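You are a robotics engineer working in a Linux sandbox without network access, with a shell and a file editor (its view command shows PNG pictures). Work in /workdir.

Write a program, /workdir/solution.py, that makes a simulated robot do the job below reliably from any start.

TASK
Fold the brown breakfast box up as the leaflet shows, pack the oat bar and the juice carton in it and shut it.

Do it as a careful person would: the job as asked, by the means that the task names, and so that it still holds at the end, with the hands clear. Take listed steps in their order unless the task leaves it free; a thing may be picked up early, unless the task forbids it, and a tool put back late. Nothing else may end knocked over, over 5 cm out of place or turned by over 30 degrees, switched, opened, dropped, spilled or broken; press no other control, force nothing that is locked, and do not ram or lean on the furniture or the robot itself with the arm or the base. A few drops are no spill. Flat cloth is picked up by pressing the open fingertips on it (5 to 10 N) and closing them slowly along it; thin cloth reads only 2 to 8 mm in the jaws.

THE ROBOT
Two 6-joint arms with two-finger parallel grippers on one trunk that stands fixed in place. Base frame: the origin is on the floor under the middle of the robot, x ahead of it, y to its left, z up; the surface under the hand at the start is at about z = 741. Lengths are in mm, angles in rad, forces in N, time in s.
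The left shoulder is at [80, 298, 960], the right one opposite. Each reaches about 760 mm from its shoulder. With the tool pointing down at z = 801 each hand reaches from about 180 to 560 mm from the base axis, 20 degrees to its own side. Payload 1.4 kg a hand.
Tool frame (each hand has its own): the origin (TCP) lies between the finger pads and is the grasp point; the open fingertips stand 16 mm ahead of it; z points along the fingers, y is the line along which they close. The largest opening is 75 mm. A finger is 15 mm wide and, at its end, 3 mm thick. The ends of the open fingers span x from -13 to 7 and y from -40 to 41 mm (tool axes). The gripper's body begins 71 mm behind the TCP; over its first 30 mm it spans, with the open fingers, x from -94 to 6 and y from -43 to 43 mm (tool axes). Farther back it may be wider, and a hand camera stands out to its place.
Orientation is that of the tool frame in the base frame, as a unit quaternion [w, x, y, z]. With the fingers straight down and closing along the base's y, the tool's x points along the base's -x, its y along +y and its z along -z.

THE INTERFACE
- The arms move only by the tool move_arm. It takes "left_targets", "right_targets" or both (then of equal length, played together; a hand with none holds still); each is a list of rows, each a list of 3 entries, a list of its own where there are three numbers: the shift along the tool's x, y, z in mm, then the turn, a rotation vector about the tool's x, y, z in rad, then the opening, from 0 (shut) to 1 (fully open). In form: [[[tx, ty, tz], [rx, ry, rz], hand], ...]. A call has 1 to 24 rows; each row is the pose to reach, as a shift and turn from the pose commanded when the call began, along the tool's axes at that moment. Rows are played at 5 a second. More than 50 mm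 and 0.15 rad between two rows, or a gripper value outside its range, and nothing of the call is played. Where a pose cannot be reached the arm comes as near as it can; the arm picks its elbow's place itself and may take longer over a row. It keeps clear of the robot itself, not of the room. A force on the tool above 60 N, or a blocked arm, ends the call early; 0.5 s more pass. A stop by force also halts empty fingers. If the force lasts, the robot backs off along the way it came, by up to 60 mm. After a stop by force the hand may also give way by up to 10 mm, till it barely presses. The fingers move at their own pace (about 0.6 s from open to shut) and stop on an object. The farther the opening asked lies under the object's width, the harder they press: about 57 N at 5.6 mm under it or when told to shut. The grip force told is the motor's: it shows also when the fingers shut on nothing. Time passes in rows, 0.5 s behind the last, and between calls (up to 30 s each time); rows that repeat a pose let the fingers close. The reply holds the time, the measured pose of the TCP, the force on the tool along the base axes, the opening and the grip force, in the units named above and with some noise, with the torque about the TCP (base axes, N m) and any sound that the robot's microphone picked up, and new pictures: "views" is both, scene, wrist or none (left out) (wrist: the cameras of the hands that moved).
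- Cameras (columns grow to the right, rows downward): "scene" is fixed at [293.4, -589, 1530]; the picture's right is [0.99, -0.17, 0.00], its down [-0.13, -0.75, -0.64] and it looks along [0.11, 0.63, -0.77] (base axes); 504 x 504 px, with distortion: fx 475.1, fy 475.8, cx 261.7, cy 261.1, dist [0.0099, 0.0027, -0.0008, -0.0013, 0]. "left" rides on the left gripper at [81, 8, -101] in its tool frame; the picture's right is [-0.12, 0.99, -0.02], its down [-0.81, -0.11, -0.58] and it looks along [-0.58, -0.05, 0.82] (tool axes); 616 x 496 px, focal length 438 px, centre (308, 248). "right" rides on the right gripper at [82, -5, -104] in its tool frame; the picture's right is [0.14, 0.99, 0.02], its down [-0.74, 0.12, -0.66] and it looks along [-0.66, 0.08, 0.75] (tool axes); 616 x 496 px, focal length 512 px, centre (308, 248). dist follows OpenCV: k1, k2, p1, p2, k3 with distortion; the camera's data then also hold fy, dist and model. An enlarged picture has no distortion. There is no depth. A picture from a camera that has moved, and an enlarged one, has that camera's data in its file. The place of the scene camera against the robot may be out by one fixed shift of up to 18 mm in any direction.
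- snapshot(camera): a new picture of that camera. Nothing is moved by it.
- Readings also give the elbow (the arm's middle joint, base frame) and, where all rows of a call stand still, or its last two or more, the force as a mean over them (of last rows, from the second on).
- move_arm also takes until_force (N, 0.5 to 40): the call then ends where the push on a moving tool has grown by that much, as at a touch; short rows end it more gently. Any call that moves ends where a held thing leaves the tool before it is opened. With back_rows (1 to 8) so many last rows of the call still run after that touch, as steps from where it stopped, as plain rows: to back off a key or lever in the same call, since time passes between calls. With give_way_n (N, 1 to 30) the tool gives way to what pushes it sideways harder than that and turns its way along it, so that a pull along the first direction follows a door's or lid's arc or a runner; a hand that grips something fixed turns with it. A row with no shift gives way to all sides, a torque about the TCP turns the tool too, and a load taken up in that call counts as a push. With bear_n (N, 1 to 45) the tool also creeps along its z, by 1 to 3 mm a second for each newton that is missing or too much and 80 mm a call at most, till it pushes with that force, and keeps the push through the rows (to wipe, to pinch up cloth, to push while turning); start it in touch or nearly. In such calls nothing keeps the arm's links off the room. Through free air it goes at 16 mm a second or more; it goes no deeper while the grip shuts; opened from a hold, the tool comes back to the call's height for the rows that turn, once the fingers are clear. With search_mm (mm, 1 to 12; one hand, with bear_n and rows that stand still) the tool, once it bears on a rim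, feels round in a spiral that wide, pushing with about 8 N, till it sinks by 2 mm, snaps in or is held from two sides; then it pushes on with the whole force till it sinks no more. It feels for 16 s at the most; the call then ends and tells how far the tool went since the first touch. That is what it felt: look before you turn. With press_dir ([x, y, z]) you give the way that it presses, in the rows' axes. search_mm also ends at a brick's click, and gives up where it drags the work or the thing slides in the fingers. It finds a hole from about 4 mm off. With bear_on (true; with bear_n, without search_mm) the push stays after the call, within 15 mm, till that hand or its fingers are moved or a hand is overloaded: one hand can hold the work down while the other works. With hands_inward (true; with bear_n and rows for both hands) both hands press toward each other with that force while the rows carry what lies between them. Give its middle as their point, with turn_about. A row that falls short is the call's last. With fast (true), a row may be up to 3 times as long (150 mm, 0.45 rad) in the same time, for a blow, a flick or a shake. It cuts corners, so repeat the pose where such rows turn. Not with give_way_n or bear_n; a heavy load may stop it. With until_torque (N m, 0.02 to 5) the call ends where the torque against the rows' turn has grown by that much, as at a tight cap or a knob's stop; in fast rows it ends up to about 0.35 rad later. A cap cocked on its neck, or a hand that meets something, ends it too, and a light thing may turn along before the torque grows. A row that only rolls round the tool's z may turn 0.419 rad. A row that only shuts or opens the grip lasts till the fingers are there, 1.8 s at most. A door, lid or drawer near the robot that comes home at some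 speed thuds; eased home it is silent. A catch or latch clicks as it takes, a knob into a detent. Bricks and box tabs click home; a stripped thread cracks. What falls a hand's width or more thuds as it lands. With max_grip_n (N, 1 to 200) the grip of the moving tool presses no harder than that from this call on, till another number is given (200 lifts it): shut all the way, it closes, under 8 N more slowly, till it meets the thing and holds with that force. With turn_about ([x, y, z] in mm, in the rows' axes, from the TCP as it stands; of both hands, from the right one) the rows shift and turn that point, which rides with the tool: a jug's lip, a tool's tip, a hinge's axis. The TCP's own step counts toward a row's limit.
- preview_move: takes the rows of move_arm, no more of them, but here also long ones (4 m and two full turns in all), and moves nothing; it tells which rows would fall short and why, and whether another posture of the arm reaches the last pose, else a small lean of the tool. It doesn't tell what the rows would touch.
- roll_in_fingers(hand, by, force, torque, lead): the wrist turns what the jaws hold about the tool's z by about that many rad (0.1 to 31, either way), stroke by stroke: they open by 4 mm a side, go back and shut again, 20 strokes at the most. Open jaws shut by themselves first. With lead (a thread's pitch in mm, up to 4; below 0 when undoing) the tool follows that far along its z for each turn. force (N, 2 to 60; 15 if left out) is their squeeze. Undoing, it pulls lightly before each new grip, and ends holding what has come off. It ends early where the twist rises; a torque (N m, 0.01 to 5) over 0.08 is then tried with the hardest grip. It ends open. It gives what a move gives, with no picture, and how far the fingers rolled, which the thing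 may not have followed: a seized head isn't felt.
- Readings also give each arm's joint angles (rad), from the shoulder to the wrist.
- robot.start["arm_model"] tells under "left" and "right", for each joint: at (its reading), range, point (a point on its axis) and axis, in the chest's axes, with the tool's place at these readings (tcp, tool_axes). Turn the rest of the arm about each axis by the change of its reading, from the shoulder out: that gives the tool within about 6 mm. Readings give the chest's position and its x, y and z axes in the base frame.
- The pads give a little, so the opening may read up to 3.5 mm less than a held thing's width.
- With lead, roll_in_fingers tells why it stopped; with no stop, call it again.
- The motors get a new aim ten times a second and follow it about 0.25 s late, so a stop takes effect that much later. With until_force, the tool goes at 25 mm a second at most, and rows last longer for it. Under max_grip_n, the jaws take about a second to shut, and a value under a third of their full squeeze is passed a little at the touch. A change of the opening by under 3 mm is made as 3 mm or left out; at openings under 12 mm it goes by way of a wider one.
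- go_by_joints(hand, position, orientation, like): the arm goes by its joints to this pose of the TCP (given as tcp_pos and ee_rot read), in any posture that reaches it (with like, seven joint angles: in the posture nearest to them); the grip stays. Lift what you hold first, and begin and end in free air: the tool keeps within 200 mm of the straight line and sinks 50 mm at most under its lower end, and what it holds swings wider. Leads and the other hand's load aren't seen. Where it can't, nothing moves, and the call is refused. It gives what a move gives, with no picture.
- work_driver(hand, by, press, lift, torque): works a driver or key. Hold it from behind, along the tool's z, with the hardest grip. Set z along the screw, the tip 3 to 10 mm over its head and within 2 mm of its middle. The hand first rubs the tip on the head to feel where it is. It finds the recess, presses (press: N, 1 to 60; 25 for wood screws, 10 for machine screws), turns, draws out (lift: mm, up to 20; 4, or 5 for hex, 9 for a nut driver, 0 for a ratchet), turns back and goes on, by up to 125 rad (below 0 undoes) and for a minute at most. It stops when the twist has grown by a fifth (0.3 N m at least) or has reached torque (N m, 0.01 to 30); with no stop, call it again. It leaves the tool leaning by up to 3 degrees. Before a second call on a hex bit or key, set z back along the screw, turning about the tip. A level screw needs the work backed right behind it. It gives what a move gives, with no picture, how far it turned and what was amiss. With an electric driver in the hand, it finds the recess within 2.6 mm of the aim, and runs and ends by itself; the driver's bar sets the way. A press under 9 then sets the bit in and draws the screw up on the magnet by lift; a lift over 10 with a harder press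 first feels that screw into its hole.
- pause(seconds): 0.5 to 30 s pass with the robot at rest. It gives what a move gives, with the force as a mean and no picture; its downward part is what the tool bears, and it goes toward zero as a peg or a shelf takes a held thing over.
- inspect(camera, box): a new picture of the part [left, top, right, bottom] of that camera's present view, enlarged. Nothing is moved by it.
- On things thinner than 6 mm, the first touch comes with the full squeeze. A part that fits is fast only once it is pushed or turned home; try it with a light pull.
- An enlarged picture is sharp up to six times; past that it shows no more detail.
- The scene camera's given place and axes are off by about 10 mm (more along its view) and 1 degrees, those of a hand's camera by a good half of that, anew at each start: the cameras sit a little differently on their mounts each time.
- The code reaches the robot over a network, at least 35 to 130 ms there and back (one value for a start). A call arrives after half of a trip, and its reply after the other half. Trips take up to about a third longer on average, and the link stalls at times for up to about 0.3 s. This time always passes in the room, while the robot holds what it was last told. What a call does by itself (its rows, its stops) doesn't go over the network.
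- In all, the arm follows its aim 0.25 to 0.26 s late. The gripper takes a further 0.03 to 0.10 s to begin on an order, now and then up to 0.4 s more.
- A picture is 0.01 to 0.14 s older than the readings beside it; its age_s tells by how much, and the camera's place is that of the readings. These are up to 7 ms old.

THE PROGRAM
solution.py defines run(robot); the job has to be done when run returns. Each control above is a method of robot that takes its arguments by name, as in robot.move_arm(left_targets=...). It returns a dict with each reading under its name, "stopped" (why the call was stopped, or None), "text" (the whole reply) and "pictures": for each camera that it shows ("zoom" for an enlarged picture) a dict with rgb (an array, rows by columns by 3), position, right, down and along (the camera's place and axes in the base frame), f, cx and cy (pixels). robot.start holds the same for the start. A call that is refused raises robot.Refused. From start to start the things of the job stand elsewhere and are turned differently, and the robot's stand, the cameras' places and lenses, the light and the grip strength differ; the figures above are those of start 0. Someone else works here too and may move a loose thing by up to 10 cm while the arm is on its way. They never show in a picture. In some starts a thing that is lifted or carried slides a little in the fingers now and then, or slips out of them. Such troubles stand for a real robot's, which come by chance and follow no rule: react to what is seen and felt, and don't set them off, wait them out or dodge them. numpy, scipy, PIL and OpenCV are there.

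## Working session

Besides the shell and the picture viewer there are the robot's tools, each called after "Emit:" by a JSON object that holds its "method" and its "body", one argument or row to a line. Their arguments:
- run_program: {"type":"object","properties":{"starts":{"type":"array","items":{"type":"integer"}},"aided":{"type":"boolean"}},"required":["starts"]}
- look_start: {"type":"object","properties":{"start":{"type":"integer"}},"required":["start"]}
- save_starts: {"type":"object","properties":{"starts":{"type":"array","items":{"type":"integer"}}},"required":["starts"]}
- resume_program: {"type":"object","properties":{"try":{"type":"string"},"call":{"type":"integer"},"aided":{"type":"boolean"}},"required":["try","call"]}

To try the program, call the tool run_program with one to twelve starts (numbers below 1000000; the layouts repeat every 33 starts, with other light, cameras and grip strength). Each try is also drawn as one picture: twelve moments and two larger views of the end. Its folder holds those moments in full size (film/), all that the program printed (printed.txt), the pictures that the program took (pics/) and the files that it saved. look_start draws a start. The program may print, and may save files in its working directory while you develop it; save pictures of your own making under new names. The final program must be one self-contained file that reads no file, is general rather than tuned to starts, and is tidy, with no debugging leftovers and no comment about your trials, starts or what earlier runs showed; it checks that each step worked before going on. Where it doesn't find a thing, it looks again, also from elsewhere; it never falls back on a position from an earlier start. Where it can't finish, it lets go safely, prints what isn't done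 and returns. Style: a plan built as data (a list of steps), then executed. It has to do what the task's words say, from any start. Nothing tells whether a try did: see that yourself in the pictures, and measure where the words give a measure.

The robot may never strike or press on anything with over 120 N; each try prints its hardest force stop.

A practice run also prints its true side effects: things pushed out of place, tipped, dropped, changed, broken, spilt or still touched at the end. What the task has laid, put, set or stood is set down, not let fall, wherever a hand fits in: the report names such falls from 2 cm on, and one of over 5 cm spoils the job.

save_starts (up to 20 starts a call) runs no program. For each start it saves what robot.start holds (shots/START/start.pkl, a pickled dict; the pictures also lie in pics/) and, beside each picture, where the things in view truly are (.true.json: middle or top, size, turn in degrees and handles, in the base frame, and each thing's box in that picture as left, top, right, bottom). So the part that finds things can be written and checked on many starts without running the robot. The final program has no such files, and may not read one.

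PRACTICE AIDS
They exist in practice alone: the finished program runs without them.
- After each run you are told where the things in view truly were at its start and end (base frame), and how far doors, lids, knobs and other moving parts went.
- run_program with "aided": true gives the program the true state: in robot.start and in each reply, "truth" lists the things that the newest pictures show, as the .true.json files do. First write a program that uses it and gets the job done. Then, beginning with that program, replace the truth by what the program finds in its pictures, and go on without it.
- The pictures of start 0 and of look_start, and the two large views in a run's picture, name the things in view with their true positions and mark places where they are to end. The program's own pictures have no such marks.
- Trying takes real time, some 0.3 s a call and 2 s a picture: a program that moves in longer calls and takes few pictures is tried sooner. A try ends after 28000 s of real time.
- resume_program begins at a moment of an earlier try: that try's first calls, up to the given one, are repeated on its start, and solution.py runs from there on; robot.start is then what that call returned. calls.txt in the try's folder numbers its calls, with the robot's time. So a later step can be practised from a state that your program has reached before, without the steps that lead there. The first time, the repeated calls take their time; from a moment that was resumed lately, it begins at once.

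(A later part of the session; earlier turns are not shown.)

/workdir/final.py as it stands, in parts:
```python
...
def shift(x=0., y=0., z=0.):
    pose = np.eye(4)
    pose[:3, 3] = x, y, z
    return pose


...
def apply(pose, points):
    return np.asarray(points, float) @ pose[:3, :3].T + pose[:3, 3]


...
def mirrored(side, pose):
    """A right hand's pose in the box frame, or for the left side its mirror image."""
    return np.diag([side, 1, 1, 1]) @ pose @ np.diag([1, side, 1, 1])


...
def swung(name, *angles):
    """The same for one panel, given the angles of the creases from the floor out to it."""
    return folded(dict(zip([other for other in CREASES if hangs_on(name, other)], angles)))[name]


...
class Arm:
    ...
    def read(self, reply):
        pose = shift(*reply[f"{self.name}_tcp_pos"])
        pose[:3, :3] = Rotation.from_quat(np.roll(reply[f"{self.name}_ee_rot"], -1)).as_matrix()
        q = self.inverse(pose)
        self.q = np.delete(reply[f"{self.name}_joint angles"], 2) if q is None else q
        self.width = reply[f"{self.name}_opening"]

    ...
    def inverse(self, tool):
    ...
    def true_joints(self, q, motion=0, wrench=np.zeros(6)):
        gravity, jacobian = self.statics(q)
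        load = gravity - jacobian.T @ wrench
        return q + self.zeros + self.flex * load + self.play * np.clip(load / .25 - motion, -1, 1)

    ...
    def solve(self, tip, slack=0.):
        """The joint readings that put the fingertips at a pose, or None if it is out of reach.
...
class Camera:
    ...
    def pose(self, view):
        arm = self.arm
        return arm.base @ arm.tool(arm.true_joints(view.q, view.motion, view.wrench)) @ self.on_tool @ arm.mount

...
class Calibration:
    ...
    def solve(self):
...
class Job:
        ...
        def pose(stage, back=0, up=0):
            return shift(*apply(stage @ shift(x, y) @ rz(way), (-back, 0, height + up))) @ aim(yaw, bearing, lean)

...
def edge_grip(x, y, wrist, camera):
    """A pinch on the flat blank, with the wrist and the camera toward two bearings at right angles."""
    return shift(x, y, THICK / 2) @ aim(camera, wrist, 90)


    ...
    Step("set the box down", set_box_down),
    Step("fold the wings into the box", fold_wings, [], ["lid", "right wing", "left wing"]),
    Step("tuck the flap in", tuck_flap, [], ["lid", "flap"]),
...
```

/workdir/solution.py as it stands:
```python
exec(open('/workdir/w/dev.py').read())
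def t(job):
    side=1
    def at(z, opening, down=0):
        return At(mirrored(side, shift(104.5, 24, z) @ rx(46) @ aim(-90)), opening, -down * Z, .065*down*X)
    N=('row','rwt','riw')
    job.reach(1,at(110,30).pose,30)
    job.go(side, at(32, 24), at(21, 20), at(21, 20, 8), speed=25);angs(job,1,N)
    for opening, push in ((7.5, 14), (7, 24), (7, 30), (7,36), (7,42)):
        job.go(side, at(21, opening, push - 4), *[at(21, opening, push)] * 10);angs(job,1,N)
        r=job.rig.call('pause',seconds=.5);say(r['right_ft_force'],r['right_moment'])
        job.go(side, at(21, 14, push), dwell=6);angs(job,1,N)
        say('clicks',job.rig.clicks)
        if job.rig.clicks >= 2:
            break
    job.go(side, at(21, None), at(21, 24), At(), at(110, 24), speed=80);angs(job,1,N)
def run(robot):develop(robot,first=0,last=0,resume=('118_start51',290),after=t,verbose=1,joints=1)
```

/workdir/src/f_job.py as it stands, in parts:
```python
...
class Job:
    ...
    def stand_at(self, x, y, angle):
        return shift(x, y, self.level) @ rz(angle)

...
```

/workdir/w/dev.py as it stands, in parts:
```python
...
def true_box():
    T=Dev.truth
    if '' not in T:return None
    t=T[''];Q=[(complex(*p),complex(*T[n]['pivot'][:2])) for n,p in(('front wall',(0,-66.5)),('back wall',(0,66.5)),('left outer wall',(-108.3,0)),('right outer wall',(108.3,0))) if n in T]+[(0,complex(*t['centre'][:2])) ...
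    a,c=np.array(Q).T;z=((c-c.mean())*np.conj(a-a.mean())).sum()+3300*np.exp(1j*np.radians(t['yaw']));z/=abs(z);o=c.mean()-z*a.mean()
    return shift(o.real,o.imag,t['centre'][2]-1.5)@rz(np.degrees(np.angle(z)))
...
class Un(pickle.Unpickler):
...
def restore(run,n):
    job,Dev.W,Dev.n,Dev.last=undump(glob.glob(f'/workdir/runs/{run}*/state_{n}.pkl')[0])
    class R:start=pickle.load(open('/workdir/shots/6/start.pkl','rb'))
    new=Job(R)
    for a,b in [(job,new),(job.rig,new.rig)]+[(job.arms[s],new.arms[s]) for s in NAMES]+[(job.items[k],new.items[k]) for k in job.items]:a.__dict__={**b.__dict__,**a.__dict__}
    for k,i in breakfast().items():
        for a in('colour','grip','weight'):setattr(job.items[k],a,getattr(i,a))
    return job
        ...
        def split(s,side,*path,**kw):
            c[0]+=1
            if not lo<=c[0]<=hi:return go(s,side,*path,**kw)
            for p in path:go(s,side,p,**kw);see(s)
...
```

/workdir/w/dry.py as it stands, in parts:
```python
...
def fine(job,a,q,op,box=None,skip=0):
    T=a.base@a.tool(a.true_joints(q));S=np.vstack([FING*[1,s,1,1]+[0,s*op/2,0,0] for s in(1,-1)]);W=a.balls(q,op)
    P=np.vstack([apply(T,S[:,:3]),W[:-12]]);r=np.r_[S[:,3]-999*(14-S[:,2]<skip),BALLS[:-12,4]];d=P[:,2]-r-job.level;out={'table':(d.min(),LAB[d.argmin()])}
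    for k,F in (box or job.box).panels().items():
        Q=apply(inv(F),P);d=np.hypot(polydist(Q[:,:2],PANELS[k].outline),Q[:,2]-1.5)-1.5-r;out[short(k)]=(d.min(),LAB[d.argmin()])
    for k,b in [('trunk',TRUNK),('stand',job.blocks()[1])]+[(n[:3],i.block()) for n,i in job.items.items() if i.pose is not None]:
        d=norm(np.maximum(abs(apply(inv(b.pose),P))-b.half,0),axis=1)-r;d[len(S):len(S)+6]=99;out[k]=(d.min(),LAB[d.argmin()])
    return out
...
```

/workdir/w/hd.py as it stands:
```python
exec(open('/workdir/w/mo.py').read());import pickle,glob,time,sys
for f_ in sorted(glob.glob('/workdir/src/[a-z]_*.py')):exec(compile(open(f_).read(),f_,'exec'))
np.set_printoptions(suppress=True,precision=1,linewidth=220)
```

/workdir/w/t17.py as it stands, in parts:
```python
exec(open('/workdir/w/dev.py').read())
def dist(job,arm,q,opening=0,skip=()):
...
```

```bash
cd /workdir && cat w/dry.py; cat w/ed.py; RUN=118_start35 w/lg '== .*: 18 ' | cut -c1-150
```

```text
# mock robot: the world is whatever the program believes
exec(open('/workdir/solution.py').read())
os.makedirs('/tmp/dry',exist_ok=True);os.chdir('/tmp/dry')
STIFFNESS[:]=1e9;FRICTION[:]=1e-9;LOAD_FRICTION[:]=0
FING=np.array([(x,t/2,14-s,t/2) for s in(1.5,4,7,10,14,18,23,28,34,41,49,58,68,78) for t in[np.interp(s,[0,15,35,65],[3,5.5,12,23])] for w in[np.interp(s,[0,15,35,80],[11,15,27,90])] for x in np.linspace(6-t/2,6-w+t/2,4)])
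def polydist(P,Q):
    E=np.roll(Q,-1,0)-Q;D=P[:,None]-Q;t=((D*E).sum(-1)/(E*E).sum(-1)).clip(0,1);d=norm(D-t[...,None]*E,axis=-1).min(1)
    c=((D[...,1]<0)!=(D[...,1]<E[:,1]))&(D[...,0]<E[:,0]*D[...,1]/np.where(E[:,1]==0,1,E[:,1]));return np.where(c.sum(1)%2,0,d)
LAB=[f'f{14-z:.0f}' for z in FING[:,2]]*2+['cam' if s[0]==6 and s[1]>20 else f'L{s[0]:.0f}' for s in BALLS[:-12]]
def fine(job,a,q,op,box=None,skip=0):
    T=a.base@a.tool(a.true_joints(q));S=np.vstack([FING*[1,s,1,1]+[0,s*op/2,0,0] for s in(1,-1)]);W=a.balls(q,op)
    P=np.vstack([apply(T,S[:,:3]),W[:-12]]);r=np.r_[S[:,3]-999*(14-S[:,2]<skip),BALLS[:-12,4]];d=P[:,2]-r-job.level;out={'table':(d.min(),LAB[d.argmin()])}
    for k,F in (box or job.box).panels().items():
        Q=apply(inv(F),P);d=np.hypot(polydist(Q[:,:2],PANELS[k].outline),Q[:,2]-1.5)-1.5-r;out[short(k)]=(d.min(),LAB[d.argmin()])
    for k,b in [('trunk',TRUNK),('stand',job.blocks()[1])]+[(n[:3],i.block()) for n,i in job.items.items() if i.pose is not None]:
        d=norm(np.maximum(abs(apply(inv(b.pose),P))-b.half,0),axis=1)-r;d[len(S):len(S)+6]=99;out[k]=(d.min(),LAB[d.argmin()])
    return out
_play=Rig.play
def play(s,rows,**kw):
    job=Dev.job
    if job.box is not None:
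        for a in rows:
            o=s.arms[-a.side];R=[(a.command,rows[a][0][1])]+rows[a];G=[]
            for i,(p,q) in enumerate(zip(R,R[1:])):
                for t in(.5,1):
                    g=fine(job,a,p[0]+(q[0]-p[0])*t,q[1]);d=norm(a.balls(*q)[:,None]-o.balls(*(rows[o][i] if o in rows else (o.command,o.opening))),axis=-1)-BALLS[:,4]-BALLS[:,4:5];g['arm']=(d.min(),'');G.append(g)
            out=[]
            for k in G[0]:
                i=np.argmin([g[k][0] for g in G]);d,n=G[i][k]
                if d<(18 if k in('arm','trunk','stand') else 7):out.append(f'{k}:{d:.0f}{n}@{(i+1)/len(G):.1f}')
            m=min(min((q-LOWEST).min(),(HIGHEST-q).min()) for q,_ in rows[a])
            if m<.15:out.append(f'joint:{m:.2f}')
            if out and Dev.gaps:say('  gap',Dev.n+1,a.name[0],[f'{f.name}:{f.lineno}' for f in traceback.extract_stack() if '/src/' in f.filename and f.filename[13]>'f'][-1:],*out)
    _play(s,rows,**kw)
    for a in rows:
        a.q=a.command.copy();a.width=a.opening or 2.2
        for i in job.items.values():
            if not a.opening and i.pose is not None and apart(a.goal,i.pose)[0]<30:Mock.held[a.side]=i.size[1]
        if a.opening:Mock.held.pop(a.side,0)
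        a.width=Mock.held.get(a.side,a.width)
    s.clicks+=1
Rig.play=play;Dev.gaps=1
class Mock:
    class Refused(Exception):pass
    held={}
    def __init__(s):s.start=pickle.load(open('/workdir/shots/6/start.pkl','rb'))
    def __getattr__(s,k):return lambda **kw:dict(text='',stopped=None)
    def snapshot(s,camera):
        job=Dev.job;c=job.cameras[1 if camera=='right' else -1];C=c.arm.tool(c.arm.q)@c.on_tool
        p=dict(position=C[:3,3],right=C[:3,0],down=C[:3,1],along=C[:3,2],f=480,cx=308,cy=248,rgb=np.zeros((496,616,3),'uint8'));v=View(c,p,job.arms[-c.arm.side])
        px=np.mgrid[.5:496:2,.5:616:2][::-1].reshape(2,-1).T;P=(job.box or Box(shift(400,60,740)@rz(-130))).panels();R=v.rays(px);L=ray_lengths(P,v.pose[:3,3],R)
        col=[np.array([150,124,98])*(.8+.2*abs(F[2,2])+.1*abs(F[0,2])) for F in P.values()]+[(40,110,60),(230,120,30),(170,170,170)];L=[L]
        for i,y in zip(job.items.values(),(380,-350)):
            b=i.block() if i.pose is not None else Block(shift(400,y,740+i.size[2]/2),i.size/2);o=apply(inv(b.pose),v.pose[:3,3]);w=R@b.pose[:3,:3]+1e-9;lo,hi=(-b.half-o)/w,(b.half-o)/w
            e,l=np.minimum(lo,hi).max(1),np.maximum(lo,hi).min(1);L.append(np.where((e<l)&(e>0),e,np.inf)[:,None])
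        p['rgb']=cv2.resize(np.array(col)[np.hstack(L+[np.full((len(R),1),1e8)]).argmin(1)].reshape(248,308,3).astype('uint8'),(616,496))
        return dict(text='',stopped=None,pictures={camera:p})
Item.seen_in=lambda s,b,v:np.array([(0,45 if s.name[0]=='o' else -20,0)]*40)
scene=lambda *a,**k:0
def ready(x0):
    def f(job):
        job.far=x0+330;job.box=Box(job.stand_at(x0,10,-91))
        for s,i in zip((-1,1),job.items.values()):i.pose=place_aside(job,s)
    return f
_dev=develop
develop=lambda r,*a,**k:_dev(r,*a,**{**k,'verbose':1,'moves':0,'keep':0,**eval('dict(%s)'%','.join(sys.argv[1:]))})
if __name__=='__main__':run(Mock())
def rep(f,*pairs):
    f='/workdir/src/'+f if '/' not in f else f;s=open(f).read()
    for a,b in zip(pairs[::2],pairs[1::2]):
        assert s.count(a)==1,(s.count(a),a);s=s.replace(a,b)
    open(f,'w').write(s)
def redef(f,text):
    """replace (or append) the top-level defs/classes, or indented methods, given in text"""
    import re
    f='/workdir/src/'+f if '/' not in f else f;s=open(f).read();text=text.strip('\n');ind=re.match(' *',text).group()
    for part in re.split(r'\n\n+(?=%s(?:def|class) )'%ind,text):
        head=re.match(r' *(def|class) \w+',part).group();m=list(re.finditer(r'^%s\b.*\n(?:\n*%s .*\n)*'%(head,ind),s,re.M));assert len(m)<2,head
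        if m:s=s[:m[0].start()]+part.rstrip('\n')+'\n'+s[m[0].end():]
        else:s+=('\n' if ind else '\n\n')+part.rstrip('\n')+'\n'
    open(f,'w').write(s)
118_start35
== 411: 18 pack the juice carton
413 l [-105 -5 35] e[-5.1 -0.2 -2.1] f[0.7 0.1 0. ] w29.7
414 l [-105 -5 35] e[0.2 0.4 -2.1] f[-0.1 -0.2 0.5] w8.7
415 r [106 -7 34] e[-0.6 -0.6 -0.4] f[0.2 0.3 -0.8] w29.5
416 r [439 -211 857] e[2.6 0.1 1.6] f[0.1 0. -0.5] w29.5
420 l [-105 -5 35] e[-1.6 -1.2 -0.9] f[0.2 0.5 -0.6] w21.6
423 l [-105 -5 35] e[1.8 -1.6 -1.7] f[-0.1 -0.2 0.8] w8.8
424 l [-105 -5 35] e[1.4 -1.4 -1.5] f[-0. -0.4 -0.8] w8.8
 # 428 0.82/509 moved [2.3 -2.5 0.6] -0.1 ERR [1.6 -0.9 0.6] -0.1
 i 432 juice carton 0.7 [580.3 -337. ] -3 [82.1 47.8 30.6] ERR [-0.8 0.1 1.8] 1 true size [50.0, 85.0, 29.0]
435 r [2 0 8] e[-2. -0.9 -1.5] f[-0.2 0.1 1. ] w71.7
438 r [328 304 5] e[2. -4.6 -1.6] f[-0.1 0.1 1. ] w47.9
441 r [34 -16 30] e[2.4 -1.2 -2.7] f[-0.7 0.2 0.5] w47.9
444 r [34 -16 13] e[4.9 -1.8 -4.8] f[-0. 0.1 1.5] w47.9
445 r [34 -16 13] e[2.8 -1. -4.5] f[0.3 -0. 1.6] w56.8
446 r [412 42 852] e[1.9 0.3 1.1] f[-0.1 0.1 -0.6] w56.8
 # 451 0.77/434 moved [-0.7 -1. 0.4] -0.3 ERR [0.9 -1.3 1. ] -0.1
 in 451 j 191 [-4. -40.] [38. 8.]
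 in 451 o 363 [-86. 26.] [28. 62.]
 in 451 j 170 [-4. -40.] [36. 6.]
 in 451 o 153 [-58. 24.] [10. 48.]
 in 451 j 21 [-2. -40.] [6. 8.]
 in 451 o 104 [-82. 24.] [-26. 30.]
== 451: 19 fold the tuck flap
453 l [-105 -5 35] e[0.1 -1.7 -1. ] f[-0.1 1.1 -1.1] w21.6
456 l [-105 -5 35] e[-0.3 -0.1 -1. ] f[0.2 -1.4 1.4] w8.5
457 l [-105 -5 35] e[-0.3 0.1 -0.9] f[0.2 -1.3 -0.8] w8.5
 # 461 0.81/485 moved [-0.3 -2.9 0.5] -0.2 ERR [0.5 -1. 0.5] -0.0
 # 463 0.62/188 moved [-1.8 -0. -0.4] 0.1 ERR [-1. -0.9 0.1] 0.2
465 r [30 69 240] e[0.2 -4.2 -4.6] f[1.6 0. 2. ] w49.8
466 r [30 69 240] e[-2.3 -2.7 -1.3] f[2.2 -0.2 2.1] w2.0
467 r [30 30 199] e[-2.3 -2.5 -1.6] f[-0.3 0.7 1. ] w2.1
469 r [30 42 229] e[-1.1 1.8 0.5] f[1.4 -1. 0.2] w2.1
470 r [30 42 229] e[0.2 0.5 0. ] f[0.9 -0.6 0.5] w25.1
471 r [422 34 1013] e[-0.2 1.2 3.1] f[0.3 0. -0.2] w25.1
 # 473 0.67/206 moved [3.4 -2. 0.2] -0.2 ERR [1.9 -2.8 0.3] -0.6 flap=46
== 473: 20 set the box down
475 l [-105 -5 35] e[-0.6 -1.7 -1.9] f[0.1 0.4 -0.5] w21.6
478 l [-105 -5 35] e[-0.3 -0.3 -1.1] f[-0.3 -1. 2. ] w8.7
479 l [-105 -5 35] e[-0.2 -0.2 -1. ] f[-0.4 -1. -0.1] w8.7
 # 483 0.89/551 moved [-0.4 -3.1 -0.2] -0.2 ERR [0. -1.4 -0.2] -0.1
484 l [-105 -2 35] e[-0.9 -0.2 -1. ] f[-0.3 -1.3 2.4] w29.5
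485 l [348 105 857] e[-1.8 0.2 -1.5] f[0.4 0. -0.6] w29.5
== 485: 21 fold the wings into the box
 # 489 0.79/528 moved [-0.6 0.8 0.3] 0.2 ERR [-0.4 -0.8 0.2] 0.1
492 r [146 68 149] e[-3.3 -7.3 -3.3] f[1.5 0.6 2.6] w40.0 | l [-146 68 149] e[0.5 -5.6 -5.6] f[-0.4 0.6 0.8] w40.0
493 r [146 68 149] e[-4. -2.2 -3.4] f[1.8 -0.3 2.8] w2.0 | l [-146 68 149] e[0.6 -0.2 -5.6] f[-0.8 -0.5 1.7] w2.0
494 r [128 30 149] e[-0.7 -5.1 -1.8] f[-0.5 2. -2.1] w2.1 | l [-128 30 149] e[1. -3.1 -4. ] f[-0.5 -0.3 1.1] w2.0
495 r [94 18 149] e[5.5 -0. 0.2] f[3.4 -8.8 15.3] w5.9 | l [-94 18 149] e[-16.1 8.6 -1.6] f[-0. -9. 12.6] w7.1
496 r [94 -17 109] e[5.1 8.6 18.3] f[0.7 -10.5 -2. ] w7.8 | l [-94 -17 109] e[-12.3 11.6 14.5] f[-0.1 -12.9 -2.2] w7.7
497 r [96 -21 100] e[2.4 10.3 31. ] f[-0.6 -5.4 -7.5] w7.7 | l [-96 -21 100] e[-9.4 11.2 26.7] f[1.5 -4.6 -8.5] w7.1
498 r [161 -48 141] e[2.4 2.2 6.6] f[-1.6 3.7 -2.1] w13.6 | l [-96 -21 100] e[-5.7 7.1 26.7] f[3.5 4.6 -13. ] w2.8
501 r [35 -27 179] e[39.7 37.7 9.8] f[-8.9 -2.7 -4.1] w0.0
502 l [-161 -48 141] e[-2. 3.4 5.8] f[0.8 0.9 -1.4] w14.1 | r [35 -34 172] e[8. -2.7 -0.9] f[0.2 -1.6 0.5] w0.0
503 r [35 -54 147] e[11.7 -4.9 -14.6] f[-0.5 -0.8 0.9] w0.0
505 r [35 -28 205] e[-0.1 1.2 0.4] f[-0.1 -0.1 -0.2] w0.0
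 # 513 0.88/1097 moved [-16.7 -87.1 -0.9] -35.2 ERR [0.8 -1.8 -0.9] 0.2 bw=91(91) lid=11(10) flap=39(39) rw=43(43) lw=55(56)
RETRY 513 the wings are not between the side walls ['fold_wings:72']
514 r [49 137 214] e[0.8 -0.1 0. ] f[-0.2 0.1 -0.1] w75.0
515 r [443 -106 1022] e[3.6 1.2 2.7] f[-0.3 -0.2 -0.6] w75.0
516 l [-93 -4 212] e[0.1 1. 0.6] f[-0. 0.1 -0.5] w74.5
517 l [406 116 1022] e[3.6 -0.6 -2.7] f[-1.1 0.3 2.1] w74.5
 # 527 0.84/1324 moved [0.3 0.5 0.3] -0.0 ERR [1.1 -1.3 -0.6] 0.1
 # 531 0.78/436 moved [-0.1 0.6 0.1] -0.0 ERR [1. -0.7 -0.5] 0.1
534 r [133 16 140] e[4.2 2.3 -3.2] f[0.4 -1.4 2.1] w40.0 | l [-125 9 139] e[4.3 -5.5 -5. ] f[-0.6 -0.4 1.3] w39.5
535 r [133 16 140] e[-1.8 1. -1.2] f[2.3 -2. 2.9] w2.1 | l [-125 9 139] e[-0.4 0.4 -0.7] f[-0.2 -1. 1.3] w2.0
536 r [128 12 139] e[-1.1 -1.2 -1.4] f[0.8 -0.2 0.7] w2.0 | l [-128 12 139] e[-0.1 0.5 -1.6] f[-0.2 -0.6 0.5] w2.0
537 r [94 1 137] e[4.2 4.5 1. ] f[2.7 -12.7 11.9] w4.5 | l [-94 1 137] e[-7.5 5.3 1.7] f[-1.1 -10.3 10. ] w4.5
538 r [94 -20 107] e[3.3 2.6 1.8] f[1. -7.9 -0.9] w4.8 | l [-94 -20 107] e[-4.5 4.6 2.5] f[-1.2 -8.9 -0.6] w4.8
539 r [96 -23 97] e[-2.1 -0.2 2.6] f[0.2 0.9 -6.1] w2.0 | l [-96 -23 97] e[0.9 2.1 3.7] f[-0.3 -0.8 -5.6] w2.1
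540 r [161 -51 137] e[2.2 -0.4 1.5] f[-1.4 4.4 -2.3] w14.1 | l [-96 -23 97] e[0.6 1.5 3.8] f[0.2 0.8 -7.6] w2.0
543 r [35 -31 178] e[-1. 4.5 7. ] f[-0.8 0.2 -1.9] w0.0
544 l [-161 -51 137] e[-2.5 3.8 5.4] f[0.5 -0.9 -0.5] w14.0 | r [35 -38 171] e[-0.2 4.3 1.4] f[0.5 -1.1 -3.4] w0.0
545 r [35 -58 145] e[2.2 -0.5 -4.4] f[-0.5 0.1 -2.9] w0.0
547 r [35 -30 204] e[-0.3 1.6 1.3] f[-0.1 -0.1 -0.5] w0.0
 # 555 0.88/1342 moved [10.8 -2.7 -1.2] -3.8 ERR [0. -1.7 -1.2] 0.2 lid=39(39) flap=47(47) rw=85(88) lw=123(88)
== 555: 22 tuck the flap in
557 l [10 82 50] e[0.2 0.9 0.6] f[-0.2 -0.2 0.1] w0.0
559 r [10 -17 178] e[1.7 -2.8 1.6] f[-0.9 1. -1.5] w74.9 | l [10 82 50] e[0.8 1.5 0.4] f[-0.5 -0.4 0.3] w0.0
560 r [10 -19 168] e[3.1 -4.1 0.1] f[-1.6 2.7 -3. ] w74.9 | l [10 82 50] e[0.8 1.7 0.3] f[-0.9 -1.6 0.6] w0.0
561 r [10 -19 158] e[3.8 -5.1 -3.3] f[-1.9 4.2 -3.4] w75.0 | l [10 82 50] e[0.8 1.4 0.3] f[-1.3 -2.9 0.8] w0.0
562 r [10 -17 150] e[4.9 -4.8 -5.1] f[-1.9 5.3 -3.3] w75.0 | l [10 82 50] e[0.4 1.1 1. ] f[-1.6 -4.1 0.9] w0.0
563 r [10 -15 141] e[4.4 -3.2 -0.8] f[-2.8 7.1 -5. ] w72.4 | l [10 82 50] e[0.3 1.3 1.1] f[-2. -5.5 1.4] w0.0
564 r [10 -14 134] e[3.4 0.3 1.7] f[-3.4 7.6 -6. ] w64.8 | l [10 82 50] e[-0.5 1.2 1.8] f[-1.8 -5.8 1.6] w0.0
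565 r [10 -12 129] e[2.9 -1.5 2.6] f[-4.3 8.4 -7.5] w58.2 | l [10 82 50] e[-0.5 1.5 2. ] f[-1.8 -6. 1.8] w0.0
566 r [10 -21 123] e[2.5 -5.7 -10.8] f[-2.3 6.4 -4.1] w45.6 | l [10 82 50] e[-2.3 3.3 2.3] f[-1.2 -5.8 1.4] w0.0
567 r [10 -26 112] e[1.6 -4.7 -10.2] f[-1.9 4.1 -4. ] w43.8 | l [10 82 50] e[-2.1 2.9 2.5] f[-0.8 -3.9 1.4] w0.0
568 r [10 -30 101] e[1.7 -3.9 -9.2] f[-0.6 1.7 -1.4] w43.5 | l [10 82 50] e[-1.6 2.2 2.7] f[-0.5 -3. 1.2] w0.0
569 r [10 -34 89] e[1.7 -3.6 -5.3] f[-1. 2.1 -2. ] w43.4 | l [10 82 50] e[-1.3 2. 2.7] f[-0.3 -3.1 1. ] w0.0
570 r [10 -34 88] e[1.9 -2.9 -5.3] f[-0.7 1.6 -0.9] w43.4 | l [10 82 50] e[-1.3 2. 2.6] f[-0. -3.2 0.7] w0.0
571 r [10 -39 87] e[2. 2. 1.8] f[-0.9 0.3 -0.9] w52.6 | l [10 82 50] e[-0.1 1.4 2.7] f[0.1 -2.2 0.6] w0.0
572 r [10 -49 87] e[-4.7 10.7 4.2] f[-0.1 -0.6 -0.2] w65.8 | l [10 82 50] e[3.8 -1.7 2.3] f[-0.9 -2.1 1.2] w0.0
573 r [10 -56 78] e[-4.6 12.9 8. ] f[-0.6 -0.9 -2.6] w74.8 | l [10 82 50] e[3.6 -1.7 2.1] f[-1.6 -2.1 1.5] w0.0
574 r [10 -56 67] e[-4.9 12.2 16.2] f[-1.8 -0.7 -7.3] w74.8 | l [10 82 50] e[3.3 -1.6 2.2] f[-2.1 -2. 1.7] w0.0
575 r [10 -56 127] e[-1.4 3.6 1.8] f[-0.1 -0.2 -1. ] w74.8 | l [-42 91 79] e[-2.2 4.2 0.6] f[0.8 -0.2 -1.1] w0.0
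 # 583 0.97/1458 moved [-2.1 -5.6 0.8] 8.1 ERR [0.1 -1.2 -0.4] 0.3 lid=79(78) flap=90(99) lw=88(89)
== 583: 23 press the lid shut
586 r [0 -49 71] e[1.5 -1.8 20.3] f[-1.4 1.9 -17.5] w59.6
588 r [0 -51 131] e[-1.2 4.9 2.9] f[0.3 -1.1 0.7] w59.8
 # 596 0.97/1461 moved [-0.2 -0.3 0.9] -0.0 ERR [0.2 -1.6 0.5] 0.3 flap=90(98)
RETRY 596 the lid does not stay shut ['press_lid:164']
597 r [104 -9 212] e[0.2 0.1 -0. ] f[-0. -0.1 0.1] w74.8
598 r [437 -115 1022] e[3. 1.5 2.5] f[-0.4 -0.2 -0.4] w74.8
599 l [-96 -30 211] e[1.1 -0.2 0.6] f[-0. 0.2 -0.7] w75.0
600 l [398 108 1022] e[2. -1.6 -2.5] f[-0.9 0.5 2. ] w75.0
 # 610 0.97/1454 moved [-0.1 0.2 -0.2] -0.0 ERR [0. -1.4 0.3] 0.2
613 r [0 -49 71] e[0.8 -0. 20.8] f[-1.5 2. -18.2] w59.6
615 r [0 -51 131] e[-2.1 6.6 5.4] f[0.1 -0.7 -1. ] w59.8
 # 623 0.96/1481 moved [-0.1 -0.5 0.5] 0.0 ERR [-0.1 -1.9 0.8] 0.3 flap=90(98)
RETRY 623 the lid does not stay shut ['press_lid:164']
624 r [104 -10 211] e[0.2 0.4 0.1] f[-0. -0. 0.] w74.8
625 r [436 -115 1022] e[4.1 0.8 0. ] f[-0.8 -0.2 0.7] w74.8
626 l [-97 -30 210] e[0.2 -0.1 -0.1] f[-0. 0. -0.1] w75.0
627 l [398 109 1022] e[4.3 -0.4 0.1] f[-0.6 0.1 0.3] w75.0
 # 637 0.97/1455 moved [0.3 0.5 -0.3] -0.0 ERR [0.2 -1.4 0.5] 0.2
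640 r [0 -49 71] e[0.9 -0.7 19.1] f[-1.4 1.8 -17.5] w59.6
642 r [0 -51 131] e[-2.9 5.7 3.5] f[0.5 -1.1 0.5] w59.8
 # 650 0.97/1479 moved [-0.3 -0.2 0.4] 0.0 ERR [-0.1 -1.6 0.9] 0.2 flap=90(98)
RETRY 650 the lid does not stay shut ['press_lid:164']
TROUBLE 650 could not press the lid shut ['carry_out:45']
```

```bash
cd /workdir && for f in runs/118_*/log.txt runs/110_*/log.txt; do echo $(echo $f | cut -d/ -f2) $(sed -n '/== .*: 21 /,/== .*: 22 /p' $f | grep -E '^[0-9]+ r \[ *94 ' | head -1 | sed -E 's/ +/ /g; s/\[ /[/g; s/[rl] \[[-0-9 ]*\]//g') $(sed -n '/== .*: 21 /,/== .*: 22 /p' $f | grep '#' | tail -1| grep -oE 'moved[^E]*|(lid|flap)=[-0-9]+(\([-0-9]+\))?') ; done
```

```text
118_start12 452 e[6.8 9.5 5.9] f[-0.4 -5.4 4.5] w2.2 | e[3.3 -0.7 4.7] f[-0.5 -1. 1.9] w2.6 moved [ 6.5 -2.8 -0. ] 0.5 lid=43(43) flap=50(49)
118_start33 451 e[6.5 4.2 4.5] f[0.4 -5.7 8.2] w4.1 | e[-6.7 5.1 1.7] f[-1.1 -7.3 9.5] w4.8 moved [ 2.7 6.6 -0.7] -2.3 lid=40(39) flap=50(49)
118_start35 495 e[5.5 -0. 0.2] f[3.4 -8.8 15.3] w5.9 | e[-16.1 8.6 -1.6] f[-0. -9. 12.6] w7.1 moved [10.8 -2.7 -1.2] -3.8 lid=39(39) flap=47(47)
118_start36 501 e[2. 1.6 3.7] f[-0.5 -0.7 0.8] w2.1 | e[-3.3 0.8 -0.4] f[0.6 -0.2 -0.2] w4.6 moved [-0.6 -5.5 -1.1] -1.2 lid=48(48)
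118_start37 449 e[8.1 -1.7 1. ] f[0.3 -5.1 8.8] w4.1 | e[-10. 1.6 1.5] f[-1.1 -5.1 10.2] w6.3 moved [ 3.5 -10.4 -0.3] -1.2 lid=59(59) flap=41(40)
118_start39 450 e[6.3 2.2 2.4] f[0.3 -4.8 6.7] w3.8 | e[-5.5 1.8 2.5] f[-1. -4.3 6.1] w3.6 moved [-0. -2.7 -0.3] -1.1 lid=46(46)
118_start40 454 e[-2.5 -0.5 1.4] f[0.5 -0.5 1.2] w2.4 | e[-5.9 4. 2.3] f[0.8 -2.4 2.2] w2.2 moved [-3.8 0.2 -0.9] -2.1 lid=42(42)
118_start41 491 e[6.8 4. 1.9] f[0.4 -5.9 9.2] w4.1 | e[-6.1 3.4 1.5] f[-0.9 -5.6 8. ] w3.9 moved [ 0.1 3.4 -0.3] -2.7 lid=41(40) flap=49(49)
118_start42 473 e[10.5 2.8 4. ] f[0.1 -6.1 10.4] w5.9 | e[-8.2 5.2 1.3] f[-1.9 -8.7 11.9] w5.2 moved [-2.7 0.4 -1.1] -1.3 lid=41(41) flap=52(51)
118_start43 492 e[7.1 4.7 0.6] f[1.2 -4.9 7.5] w5.0 | e[-8.2 3.9 2.7] f[0.6 -7.7 12.7] w4.0 moved [-3.4 1.7 -0.7] -1.8 lid=47(46) flap=50(50)
118_start49 469 e[7.4 0. 1.9] f[1.1 -5.6 11.5] w4.0 | e[-9.3 0.7 -0.6] f[-0.8 -4.9 9.5] w6.1 moved [ -3.8 -15.2 -0.4] -6.1 lid=56(55)
118_start51
110_start11 465 e[5.8 6.1 3.2] f[-0.5 -3.3 3.2] w2.3 | e[0.9 -2.2 1.3] f[-0.6 -0.8 2.2] w2.7 moved [ 5.4 -4.8 -0.5] 0.6 lid=40(39)
110_start12 447 e[2.9 4.4 1.8] f[-0.2 -2.7 2.6] w2.2 | e[0.2 0.9 0.7] f[-0.2 -1.8 2.2] w2.2 moved [ 3.2 -3.6 -0.5] -0.1 lid=40(39)
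110_start13 451 e[7.4 4.1 -0.1] f[1. -5. 8.3] w4.9 | e[-6.6 3.9 2.6] f[-0.3 -7.4 11.7] w3.8 moved [-2.2 -0.4 -0.4] -1.8 lid=41(40) flap=51(50)
110_start14 430 e[7.8 4.4 1.6] f[2.5 -9.7 13.1] w5.4 | e[-8.5 3.3 1.7] f[-1.8 -7.7 11. ] w5.0 moved [ 4.7 4.8 -0.3] 0.2 lid=46(44)
110_start15 436 e[5.5 2.2 0.3] f[1. -6.3 8.5] w4.0 | e[-4.7 3.5 4.5] f[0.1 -4.3 6.7] w3.6 moved [-1.3 -2.1 -0.6] -3.2 lid=47(46) flap=50(50)
110_start16 448 e[0.8 -0.7 -1.3] f[0.8 -2.5 3.7] w2.3 | e[-3.4 4.3 3. ] f[0.4 -2. 1.9] w2.3 moved [-0.7 -1.9 -0.7] -1.8 lid=41(41)
110_start17 458 e[6.3 5.1 4.5] f[0.6 -5.3 8.2] w3.9 | e[-4.4 2.6 2.8] f[-0.5 -3.6 5.1] w3.9 moved [-0.8 -5.8 -0.1] -1.2 lid=48(47) flap=50(50)
110_start18 431 e[1.8 5.4 4.1] f[-0.2 -1.6 0.8] w2.1 | e[-0.4 2.6 3.5] f[0. -1.3 1.2] w2.2 moved [ 2. -5.2 -0.6] 0.4 lid=48(47) flap=50(50)
110_start19 436 e[9.5 6.2 2.8] f[0.6 -6.4 8.1] w4.8 | e[-4.3 4.2 4.5] f[0.3 -4.7 6.8] w4.8 moved [ 5.6 -0.1 -0.4] -0.6 lid=45(44) flap=49(49)
110_start34 502 e[8.6 4. 2.1] f[0.5 -6.3 10.4] w5.1 | e[-8.9 3.3 -0.4] f[-1.1 -7.9 13.2] w5.3 moved [ 1. 1.5 -0. ] -0.1 lid=46(45)
110_start5 465 e[6.8 1.9 0.2] f[0.1 -4.3 7. ] w4.1 | e[-4.2 1.1 2.3] f[-1.7 -4.5 7.5] w3.5 moved [ 2. -6.8 -0.4] 0.3 lid=48(48) flap=51(50)
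110_start6
```

```bash
cd /workdir && cat > w/t19.py <<'E'
exec(open('/workdir/w/dev.py').read())
exec('FING'+open('/workdir/w/dry.py').read().split('\nFING',1)[1].split('_play=')[0])
job=restore('118_start35',485)
job.items={}
for x,y,w in ((146,214,47),(146,214,40),(146,222,42),(146,226,40),(146,226,37),(146,222,38),(144,228,35)):
  for flap in (50,):
    o=[]
    for lid,wing,place in ((0,0,(410,0,-90)),(0,50,(410,0,-90)),(0,93,(452,10,-89)),(40,91,(452,10,-89)),(46,91,(452,10,-89))):
        job.box.pose=job.stand_at(*place);A=job.box.angles;A.update({'lid':lid,'flap':flap,'right wing':wing,'left wing':wing,'back wall':89});G={}
        for side in NAMES:
            arm=job.arms[side];T=job.box.pose@swung(NAMES[side]+' wing',89,lid,wing)@mirrored(side,edge_grip(x,y,w,w-90));q=arm.solve(T)
            if q is None:G['REACH%d'%side]=(-1,'');continue
            for k,v in fine(job,arm,q,3).items():
                if k not in('rw','lw') and v[0]<G.get(k,(22,))[0]:G[k]=v
        o.append(' '.join(f'{k}:{v[0]:.0f}{v[1]}' for k,v in G.items()))
    print(x,y,w,flap,' | '.join(o))
E
python w/t19.py
```

```text
146 214 47 50  | flap:21f68 | flap:-5f68 | table:18cam flap:-4f68 | REACH1:-1 REACH-1:-1
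146 214 40 50  |  | flap:5f68 | REACH1:-1 REACH-1:-1 | REACH1:-1 REACH-1:-1
146 222 42 50  |  | flap:2f68 | REACH1:-1 REACH-1:-1 | REACH1:-1 REACH-1:-1
146 226 40 50  |  | flap:6f68 | REACH1:-1 REACH-1:-1 | REACH1:-1 REACH-1:-1
146 226 37 50  |  | flap:10f68 | REACH1:-1 REACH-1:-1 | REACH1:-1 REACH-1:-1
146 222 38 50  |  | flap:8f68 | REACH1:-1 REACH-1:-1 | REACH1:-1 REACH-1:-1
144 228 35 50  |  | flap:11f68 | REACH1:-1 REACH-1:-1 | REACH1:-1 REACH-1:-1
```

```bash
cd /workdir && cat > w/t19.py <<'E'
exec(open('/workdir/w/dev.py').read())
exec('FING'+open('/workdir/w/dry.py').read().split('\nFING',1)[1].split('_play=')[0])
job=restore('118_start35',485)
job.items={}
for x,y,w in ((146,214,47),(146,222,42),(146,222,39),(146,222,36)):
    o=[];flap=50
    for lid,wing,place in [(40,91,(x0,10,-89)) for x0 in (452,470,490,510)]:
        job.box.pose=job.stand_at(*place);A=job.box.angles;A.update({'lid':lid,'flap':flap,'right wing':wing,'left wing':wing,'back wall':89});G={}
        for side in NAMES:
            arm=job.arms[side];T=job.box.pose@swung(NAMES[side]+' wing',89,lid,wing)@mirrored(side,edge_grip(x,y,w,w-90));q=arm.inverse(inv(arm.base)@T@inv(TIP));q=2*q-arm.true_joints(q)
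            for k,v in fine(job,arm,q,3).items():
                if k not in('rw','lw') and v[0]<G.get(k,(32,))[0]:G[k]=v
        o.append(f'{q.round(2).tolist()[1:]} '+' '.join(f'{k}:{v[0]:.0f}{v[1]}' for k,v in G.items()))
    print(x,y,w,flap,*o,sep='\n   ')
E
python w/t19.py | grep -v '^ *[0-9]*$'
```

```text
   [0.57, 2.61, -1.41, 2.34, 0.15] table:18cam fw:29f41 flap:-4f68 rfe:30f4 row:25f2 rwt:23f2 riw:23f2 lfe:30f4 low:24f2 lwt:23f2 liw:23f2 trunk:31L2
   [0.59, 2.55, -1.38, 2.3, 0.13] table:18cam fw:29f41 flap:-4f68 rfe:30f4 row:25f2 rwt:23f2 riw:23f2 lfe:30f4 low:24f2 lwt:23f2 liw:23f2
   [0.61, 2.49, -1.35, 2.26, 0.12] table:18cam fw:29f41 flap:-4f68 rfe:30f4 row:25f2 rwt:23f2 riw:23f2 lfe:30f4 low:24f2 lwt:23f2 liw:23f2
   [0.64, 2.42, -1.31, 2.22, 0.11] table:19cam fw:29f41 flap:-4f68 rfe:30f4 row:25f2 rwt:23f2 riw:23f2 lfe:30f4 low:24f2 lwt:23f2 liw:23f2
   [0.67, 2.63, -1.64, 2.38, 0.06] table:12cam fw:32f41 flap:3f68 row:31f2 rwt:29f2 riw:29f2 trunk:11L2 low:30f2 lwt:29f2 liw:29f2
   [0.67, 2.58, -1.6, 2.33, 0.06] table:12cam fw:32f41 flap:3f68 row:31f2 rwt:29f2 riw:29f2 trunk:22L2 low:30f2 lwt:29f2 liw:29f2
   [0.69, 2.52, -1.56, 2.29, 0.05] table:12cam fw:32f41 flap:3f68 row:31f2 rwt:29f2 riw:29f2 low:30f2 lwt:29f2 liw:29f2
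   [0.7, 2.45, -1.52, 2.25, 0.04] table:13cam fw:32f41 flap:3f68 row:31f2 rwt:29f2 riw:29f2 low:30f2 lwt:29f2 liw:29f2
   [0.75, 2.62, -1.8, 2.39, 0.0] table:5cam fw:29f41 flap:7f68 rfe:32f41 row:29f41 rwt:29f34 riw:29f34 trunk:-1L2 lfe:32f41 low:29f41 lwt:29f34 liw:29f18
   [0.75, 2.57, -1.75, 2.34, 0.0] table:5cam fw:29f41 flap:7f68 rfe:32f41 row:29f41 rwt:29f34 riw:29f34 trunk:12L2 lfe:32f41 low:29f41 lwt:29f34 liw:29f18
   [0.76, 2.51, -1.7, 2.3, 0.0] table:5cam fw:29f41 flap:7f68 rfe:32f41 row:29f41 rwt:29f34 riw:29f34 lfe:32f41 low:29f41 lwt:29f34 liw:29f18 trunk:28L2
   [0.77, 2.45, -1.65, 2.26, 0.0] table:6cam fw:29f41 flap:7f68 rfe:32f41 row:29f41 rwt:29f34 riw:29f34 lfe:32f41 low:29f41 lwt:29f34 liw:29f18
   [0.83, 2.6, -1.94, 2.39, -0.06] table:-2cam fw:27f41 flap:11f68 rfe:29f41 row:27f49 rwt:27f41 riw:27f41 trunk:-10L2 lfe:29f41 low:27f49 lwt:27f41 liw:27f41
   [0.83, 2.56, -1.89, 2.35, -0.05] table:-2cam fw:27f41 flap:11f68 rfe:29f41 row:27f49 rwt:27f41 riw:27f41 trunk:5L2 lfe:29f41 low:27f49 lwt:27f41 liw:27f41
   [0.83, 2.5, -1.83, 2.3, -0.05] table:-1cam fw:27f41 flap:11f68 rfe:29f41 row:27f49 rwt:27f41 riw:27f41 trunk:22L2 lfe:29f41 low:27f49 lwt:27f41 liw:27f41
   [0.84, 2.43, -1.77, 2.26, -0.05] table:-1cam fw:27f41 flap:11f68 rfe:29f41 row:27f49 rwt:27f41 riw:27f41 lfe:29f41 low:27f49 lwt:27f41 liw:27f41
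```

```bash
cd /workdir && cat > w/t19.py <<'E'
exec(open('/workdir/w/dev.py').read())
exec('FING'+open('/workdir/w/dry.py').read().split('\nFING',1)[1].split('_play=')[0])
job=restore('118_start35',485)
job.items={}
for x,y,w in ((146,214,47),(146,216,33)):
    o=[];flap=50
    for lid,wing,place,out in [(0,wing,(x0,10,-89),out) for x0 in (410,452) for wing,out in((0,70),(0,0),(93,0))]:
        job.box.pose=job.stand_at(*place);A=job.box.angles;A.update({'lid':lid,'flap':flap,'right wing':wing,'left wing':wing,'back wall':89});G={}
        for side in NAMES:
            arm=job.arms[side];T=job.box.pose@swung(NAMES[side]+' wing',89,lid,wing)@mirrored(side,edge_grip(x,y,w,w-90))@shift(z=-out);q=arm.inverse(inv(arm.base)@T@inv(TIP));q=2*q-arm.true_joints(q)
            for k,v in fine(job,arm,q,3).items():
                if k not in('rw','lw') and v[0]<G.get(k,(32,))[0]:G[k]=v
        o.append(f'{place[0]} {wing} {out} {q.round(2).tolist()[1:]} '+' '.join(f'{k}:{v[0]:.0f}{v[1]}' for k,v in G.items()))
    print(x,y,w,flap,*o,sep='\n   ')
E
python w/t19.py | grep -v '^ *[0-9]*$'
```

```text
   410 0 70 [0.61, 1.16, 1.36, 0.79, -1.56] 
   410 0 0 [0.61, 1.38, 1.05, 0.8, -1.4] 
   410 93 0 [0.21, 1.98, 0.34, 1.98, 0.52] flap:-5f68
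   452 0 70 [0.85, 0.76, 1.53, 0.79, -1.56] 
   452 0 0 [0.8, 1.05, 1.19, 0.79, -1.42] 
   452 93 0 [0.33, 1.83, 0.35, 1.94, 0.47] flap:-5f68
   410 0 70 [0.67, 1.22, 1.41, 0.55, -1.75] 
   410 0 0 [0.63, 1.44, 1.01, 0.55, -1.5] 
   410 93 0 [0.13, 2.23, -0.04, 2.15, 0.47] flap:15f68
   452 0 70 [0.89, 0.85, 1.55, 0.55, -1.73] 
   452 0 0 [0.81, 1.14, 1.14, 0.55, -1.5] 
   452 93 0 [0.25, 2.1, -0.06, 2.09, 0.41] flap:15f68
```

```bash
cd /workdir && grep -n 'RETRY\|: 22 ' runs/118_start49/log.txt | head -3; cat > w/t20.py <<'E'
exec(open('/workdir/w/dev.py').read())
exec('FING'+open('/workdir/w/dry.py').read().split('\nFING',1)[1].split('_play=')[0])
n=int([l for l in open('runs/118_start49/log.txt') if ': 22 ' in l][0].split()[1][:-1])
job=restore('118_start49',n)
job.items={};arm=job.arms[1];A=job.box.angles
for way in ((180,0,75),(165,-15,75),(195,0,75),(200,-10,75),(180,0,68),(210,0,75)):
  print(way)
  for place in ((437,14,-95),(452,10,-89),(465,0,-83)):
    o=[]
    for lid,out in ((58,60),(58,0),(34,0),(36,60)):
        job.box.pose=job.stand_at(*place);A['lid']=lid
        T=job.box.pose@shift(*apply(swung("lid", 89, lid), (80, 263, 22)))@aim(*way)@shift(z=-out);q=arm.inverse(inv(arm.base)@T@inv(TIP));q=2*q-arm.true_joints(q)
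        o.append(q.round(2).tolist()[3:])
    print('   ',place,*o)
E
python w/t20.py
```

```text
248:== 488: 22 tuck the flap in
249:RETRY 490 the right arm cannot reach [379. -92. 869.] ['tuck_flap:129', 'lift_lid:94', 'go:48']
255:RETRY 507 the right arm cannot reach [379. -92. 869.] ['tuck_flap:129', 'lift_lid:94', 'go:48']
(180, 0, 75)
    (437, 14, -95) [-0.08, 0.28, 1.88] [-0.79, 0.38, 2.42] [-0.48, 0.36, 2.37] [0.17, 0.28, 1.86]
    (452, 10, -89) [0.65, 0.28, 1.38] [-0.15, 0.29, 2.01] [0.11, 0.29, 1.98] [0.83, 0.28, 1.39]
    (465, 0, -83) [1.26, 0.34, 0.96] [0.67, 0.27, 1.43] [0.86, 0.27, 1.44] [1.42, 0.33, 0.99]
(165, -15, 75)
    (437, 14, -95) [-1.23, 0.48, 2.62] [-1.44, 0.66, 2.82] [-1.11, 0.63, 2.79] [-0.89, 0.47, 2.6]
    (452, 10, -89) [-0.67, 0.35, 2.32] [-1.09, 0.49, 2.64] [-0.81, 0.48, 2.63] [-0.43, 0.36, 2.32]
    (465, 0, -83) [0.08, 0.28, 1.83] [-0.6, 0.36, 2.35] [-0.37, 0.36, 2.35] [0.21, 0.28, 1.88]
(195, 0, 75)
    (437, 14, -95) [-0.04, 0.28, 1.62] [-0.73, 0.38, 2.14] [-0.42, 0.36, 2.09] [0.2, 0.28, 1.59]
    (452, 10, -89) [0.67, 0.28, 1.13] [-0.1, 0.29, 1.74] [0.15, 0.29, 1.71] [0.85, 0.28, 1.14]
    (465, 0, -83) [1.29, 0.33, 0.71] [0.7, 0.27, 1.18] [0.89, 0.27, 1.19] [1.45, 0.33, 0.74]
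(200, -10, 75)
    (437, 14, -95) [-0.77, 0.38, 1.88] [-1.13, 0.53, 2.17] [-0.84, 0.51, 2.14] [-0.5, 0.37, 1.86]
    (452, 10, -89) [-0.16, 0.3, 1.5] [-0.73, 0.4, 1.94] [-0.47, 0.39, 1.92] [0.03, 0.3, 1.52]
    (465, 0, -83) [0.59, 0.28, 0.99] [-0.13, 0.3, 1.56] [0.07, 0.3, 1.57] [0.72, 0.27, 1.04]
(180, 0, 68)
    (437, 14, -95) [0.11, 0.4, 1.83] [-0.44, 0.48, 2.25] [-0.14, 0.46, 2.2] [0.34, 0.4, 1.81]
    (452, 10, -89) [0.62, 0.4, 1.48] [0.07, 0.41, 1.9] [0.32, 0.41, 1.88] [0.81, 0.4, 1.48]
    (465, 0, -83) [1.1, 0.44, 1.14] [0.64, 0.39, 1.5] [0.85, 0.39, 1.5] [1.27, 0.43, 1.17]
(210, 0, 75)
    (437, 14, -95) [-0.0, 0.28, 1.36] [-0.67, 0.37, 1.87] [-0.37, 0.36, 1.82] [0.24, 0.28, 1.34]
    (452, 10, -89) [0.7, 0.28, 0.88] [-0.06, 0.29, 1.48] [0.19, 0.29, 1.45] [0.87, 0.28, 0.89]
    (465, 0, -83) [1.31, 0.33, 0.47] [0.72, 0.27, 0.93] [0.93, 0.27, 0.94] [1.48, 0.32, 0.5]
```

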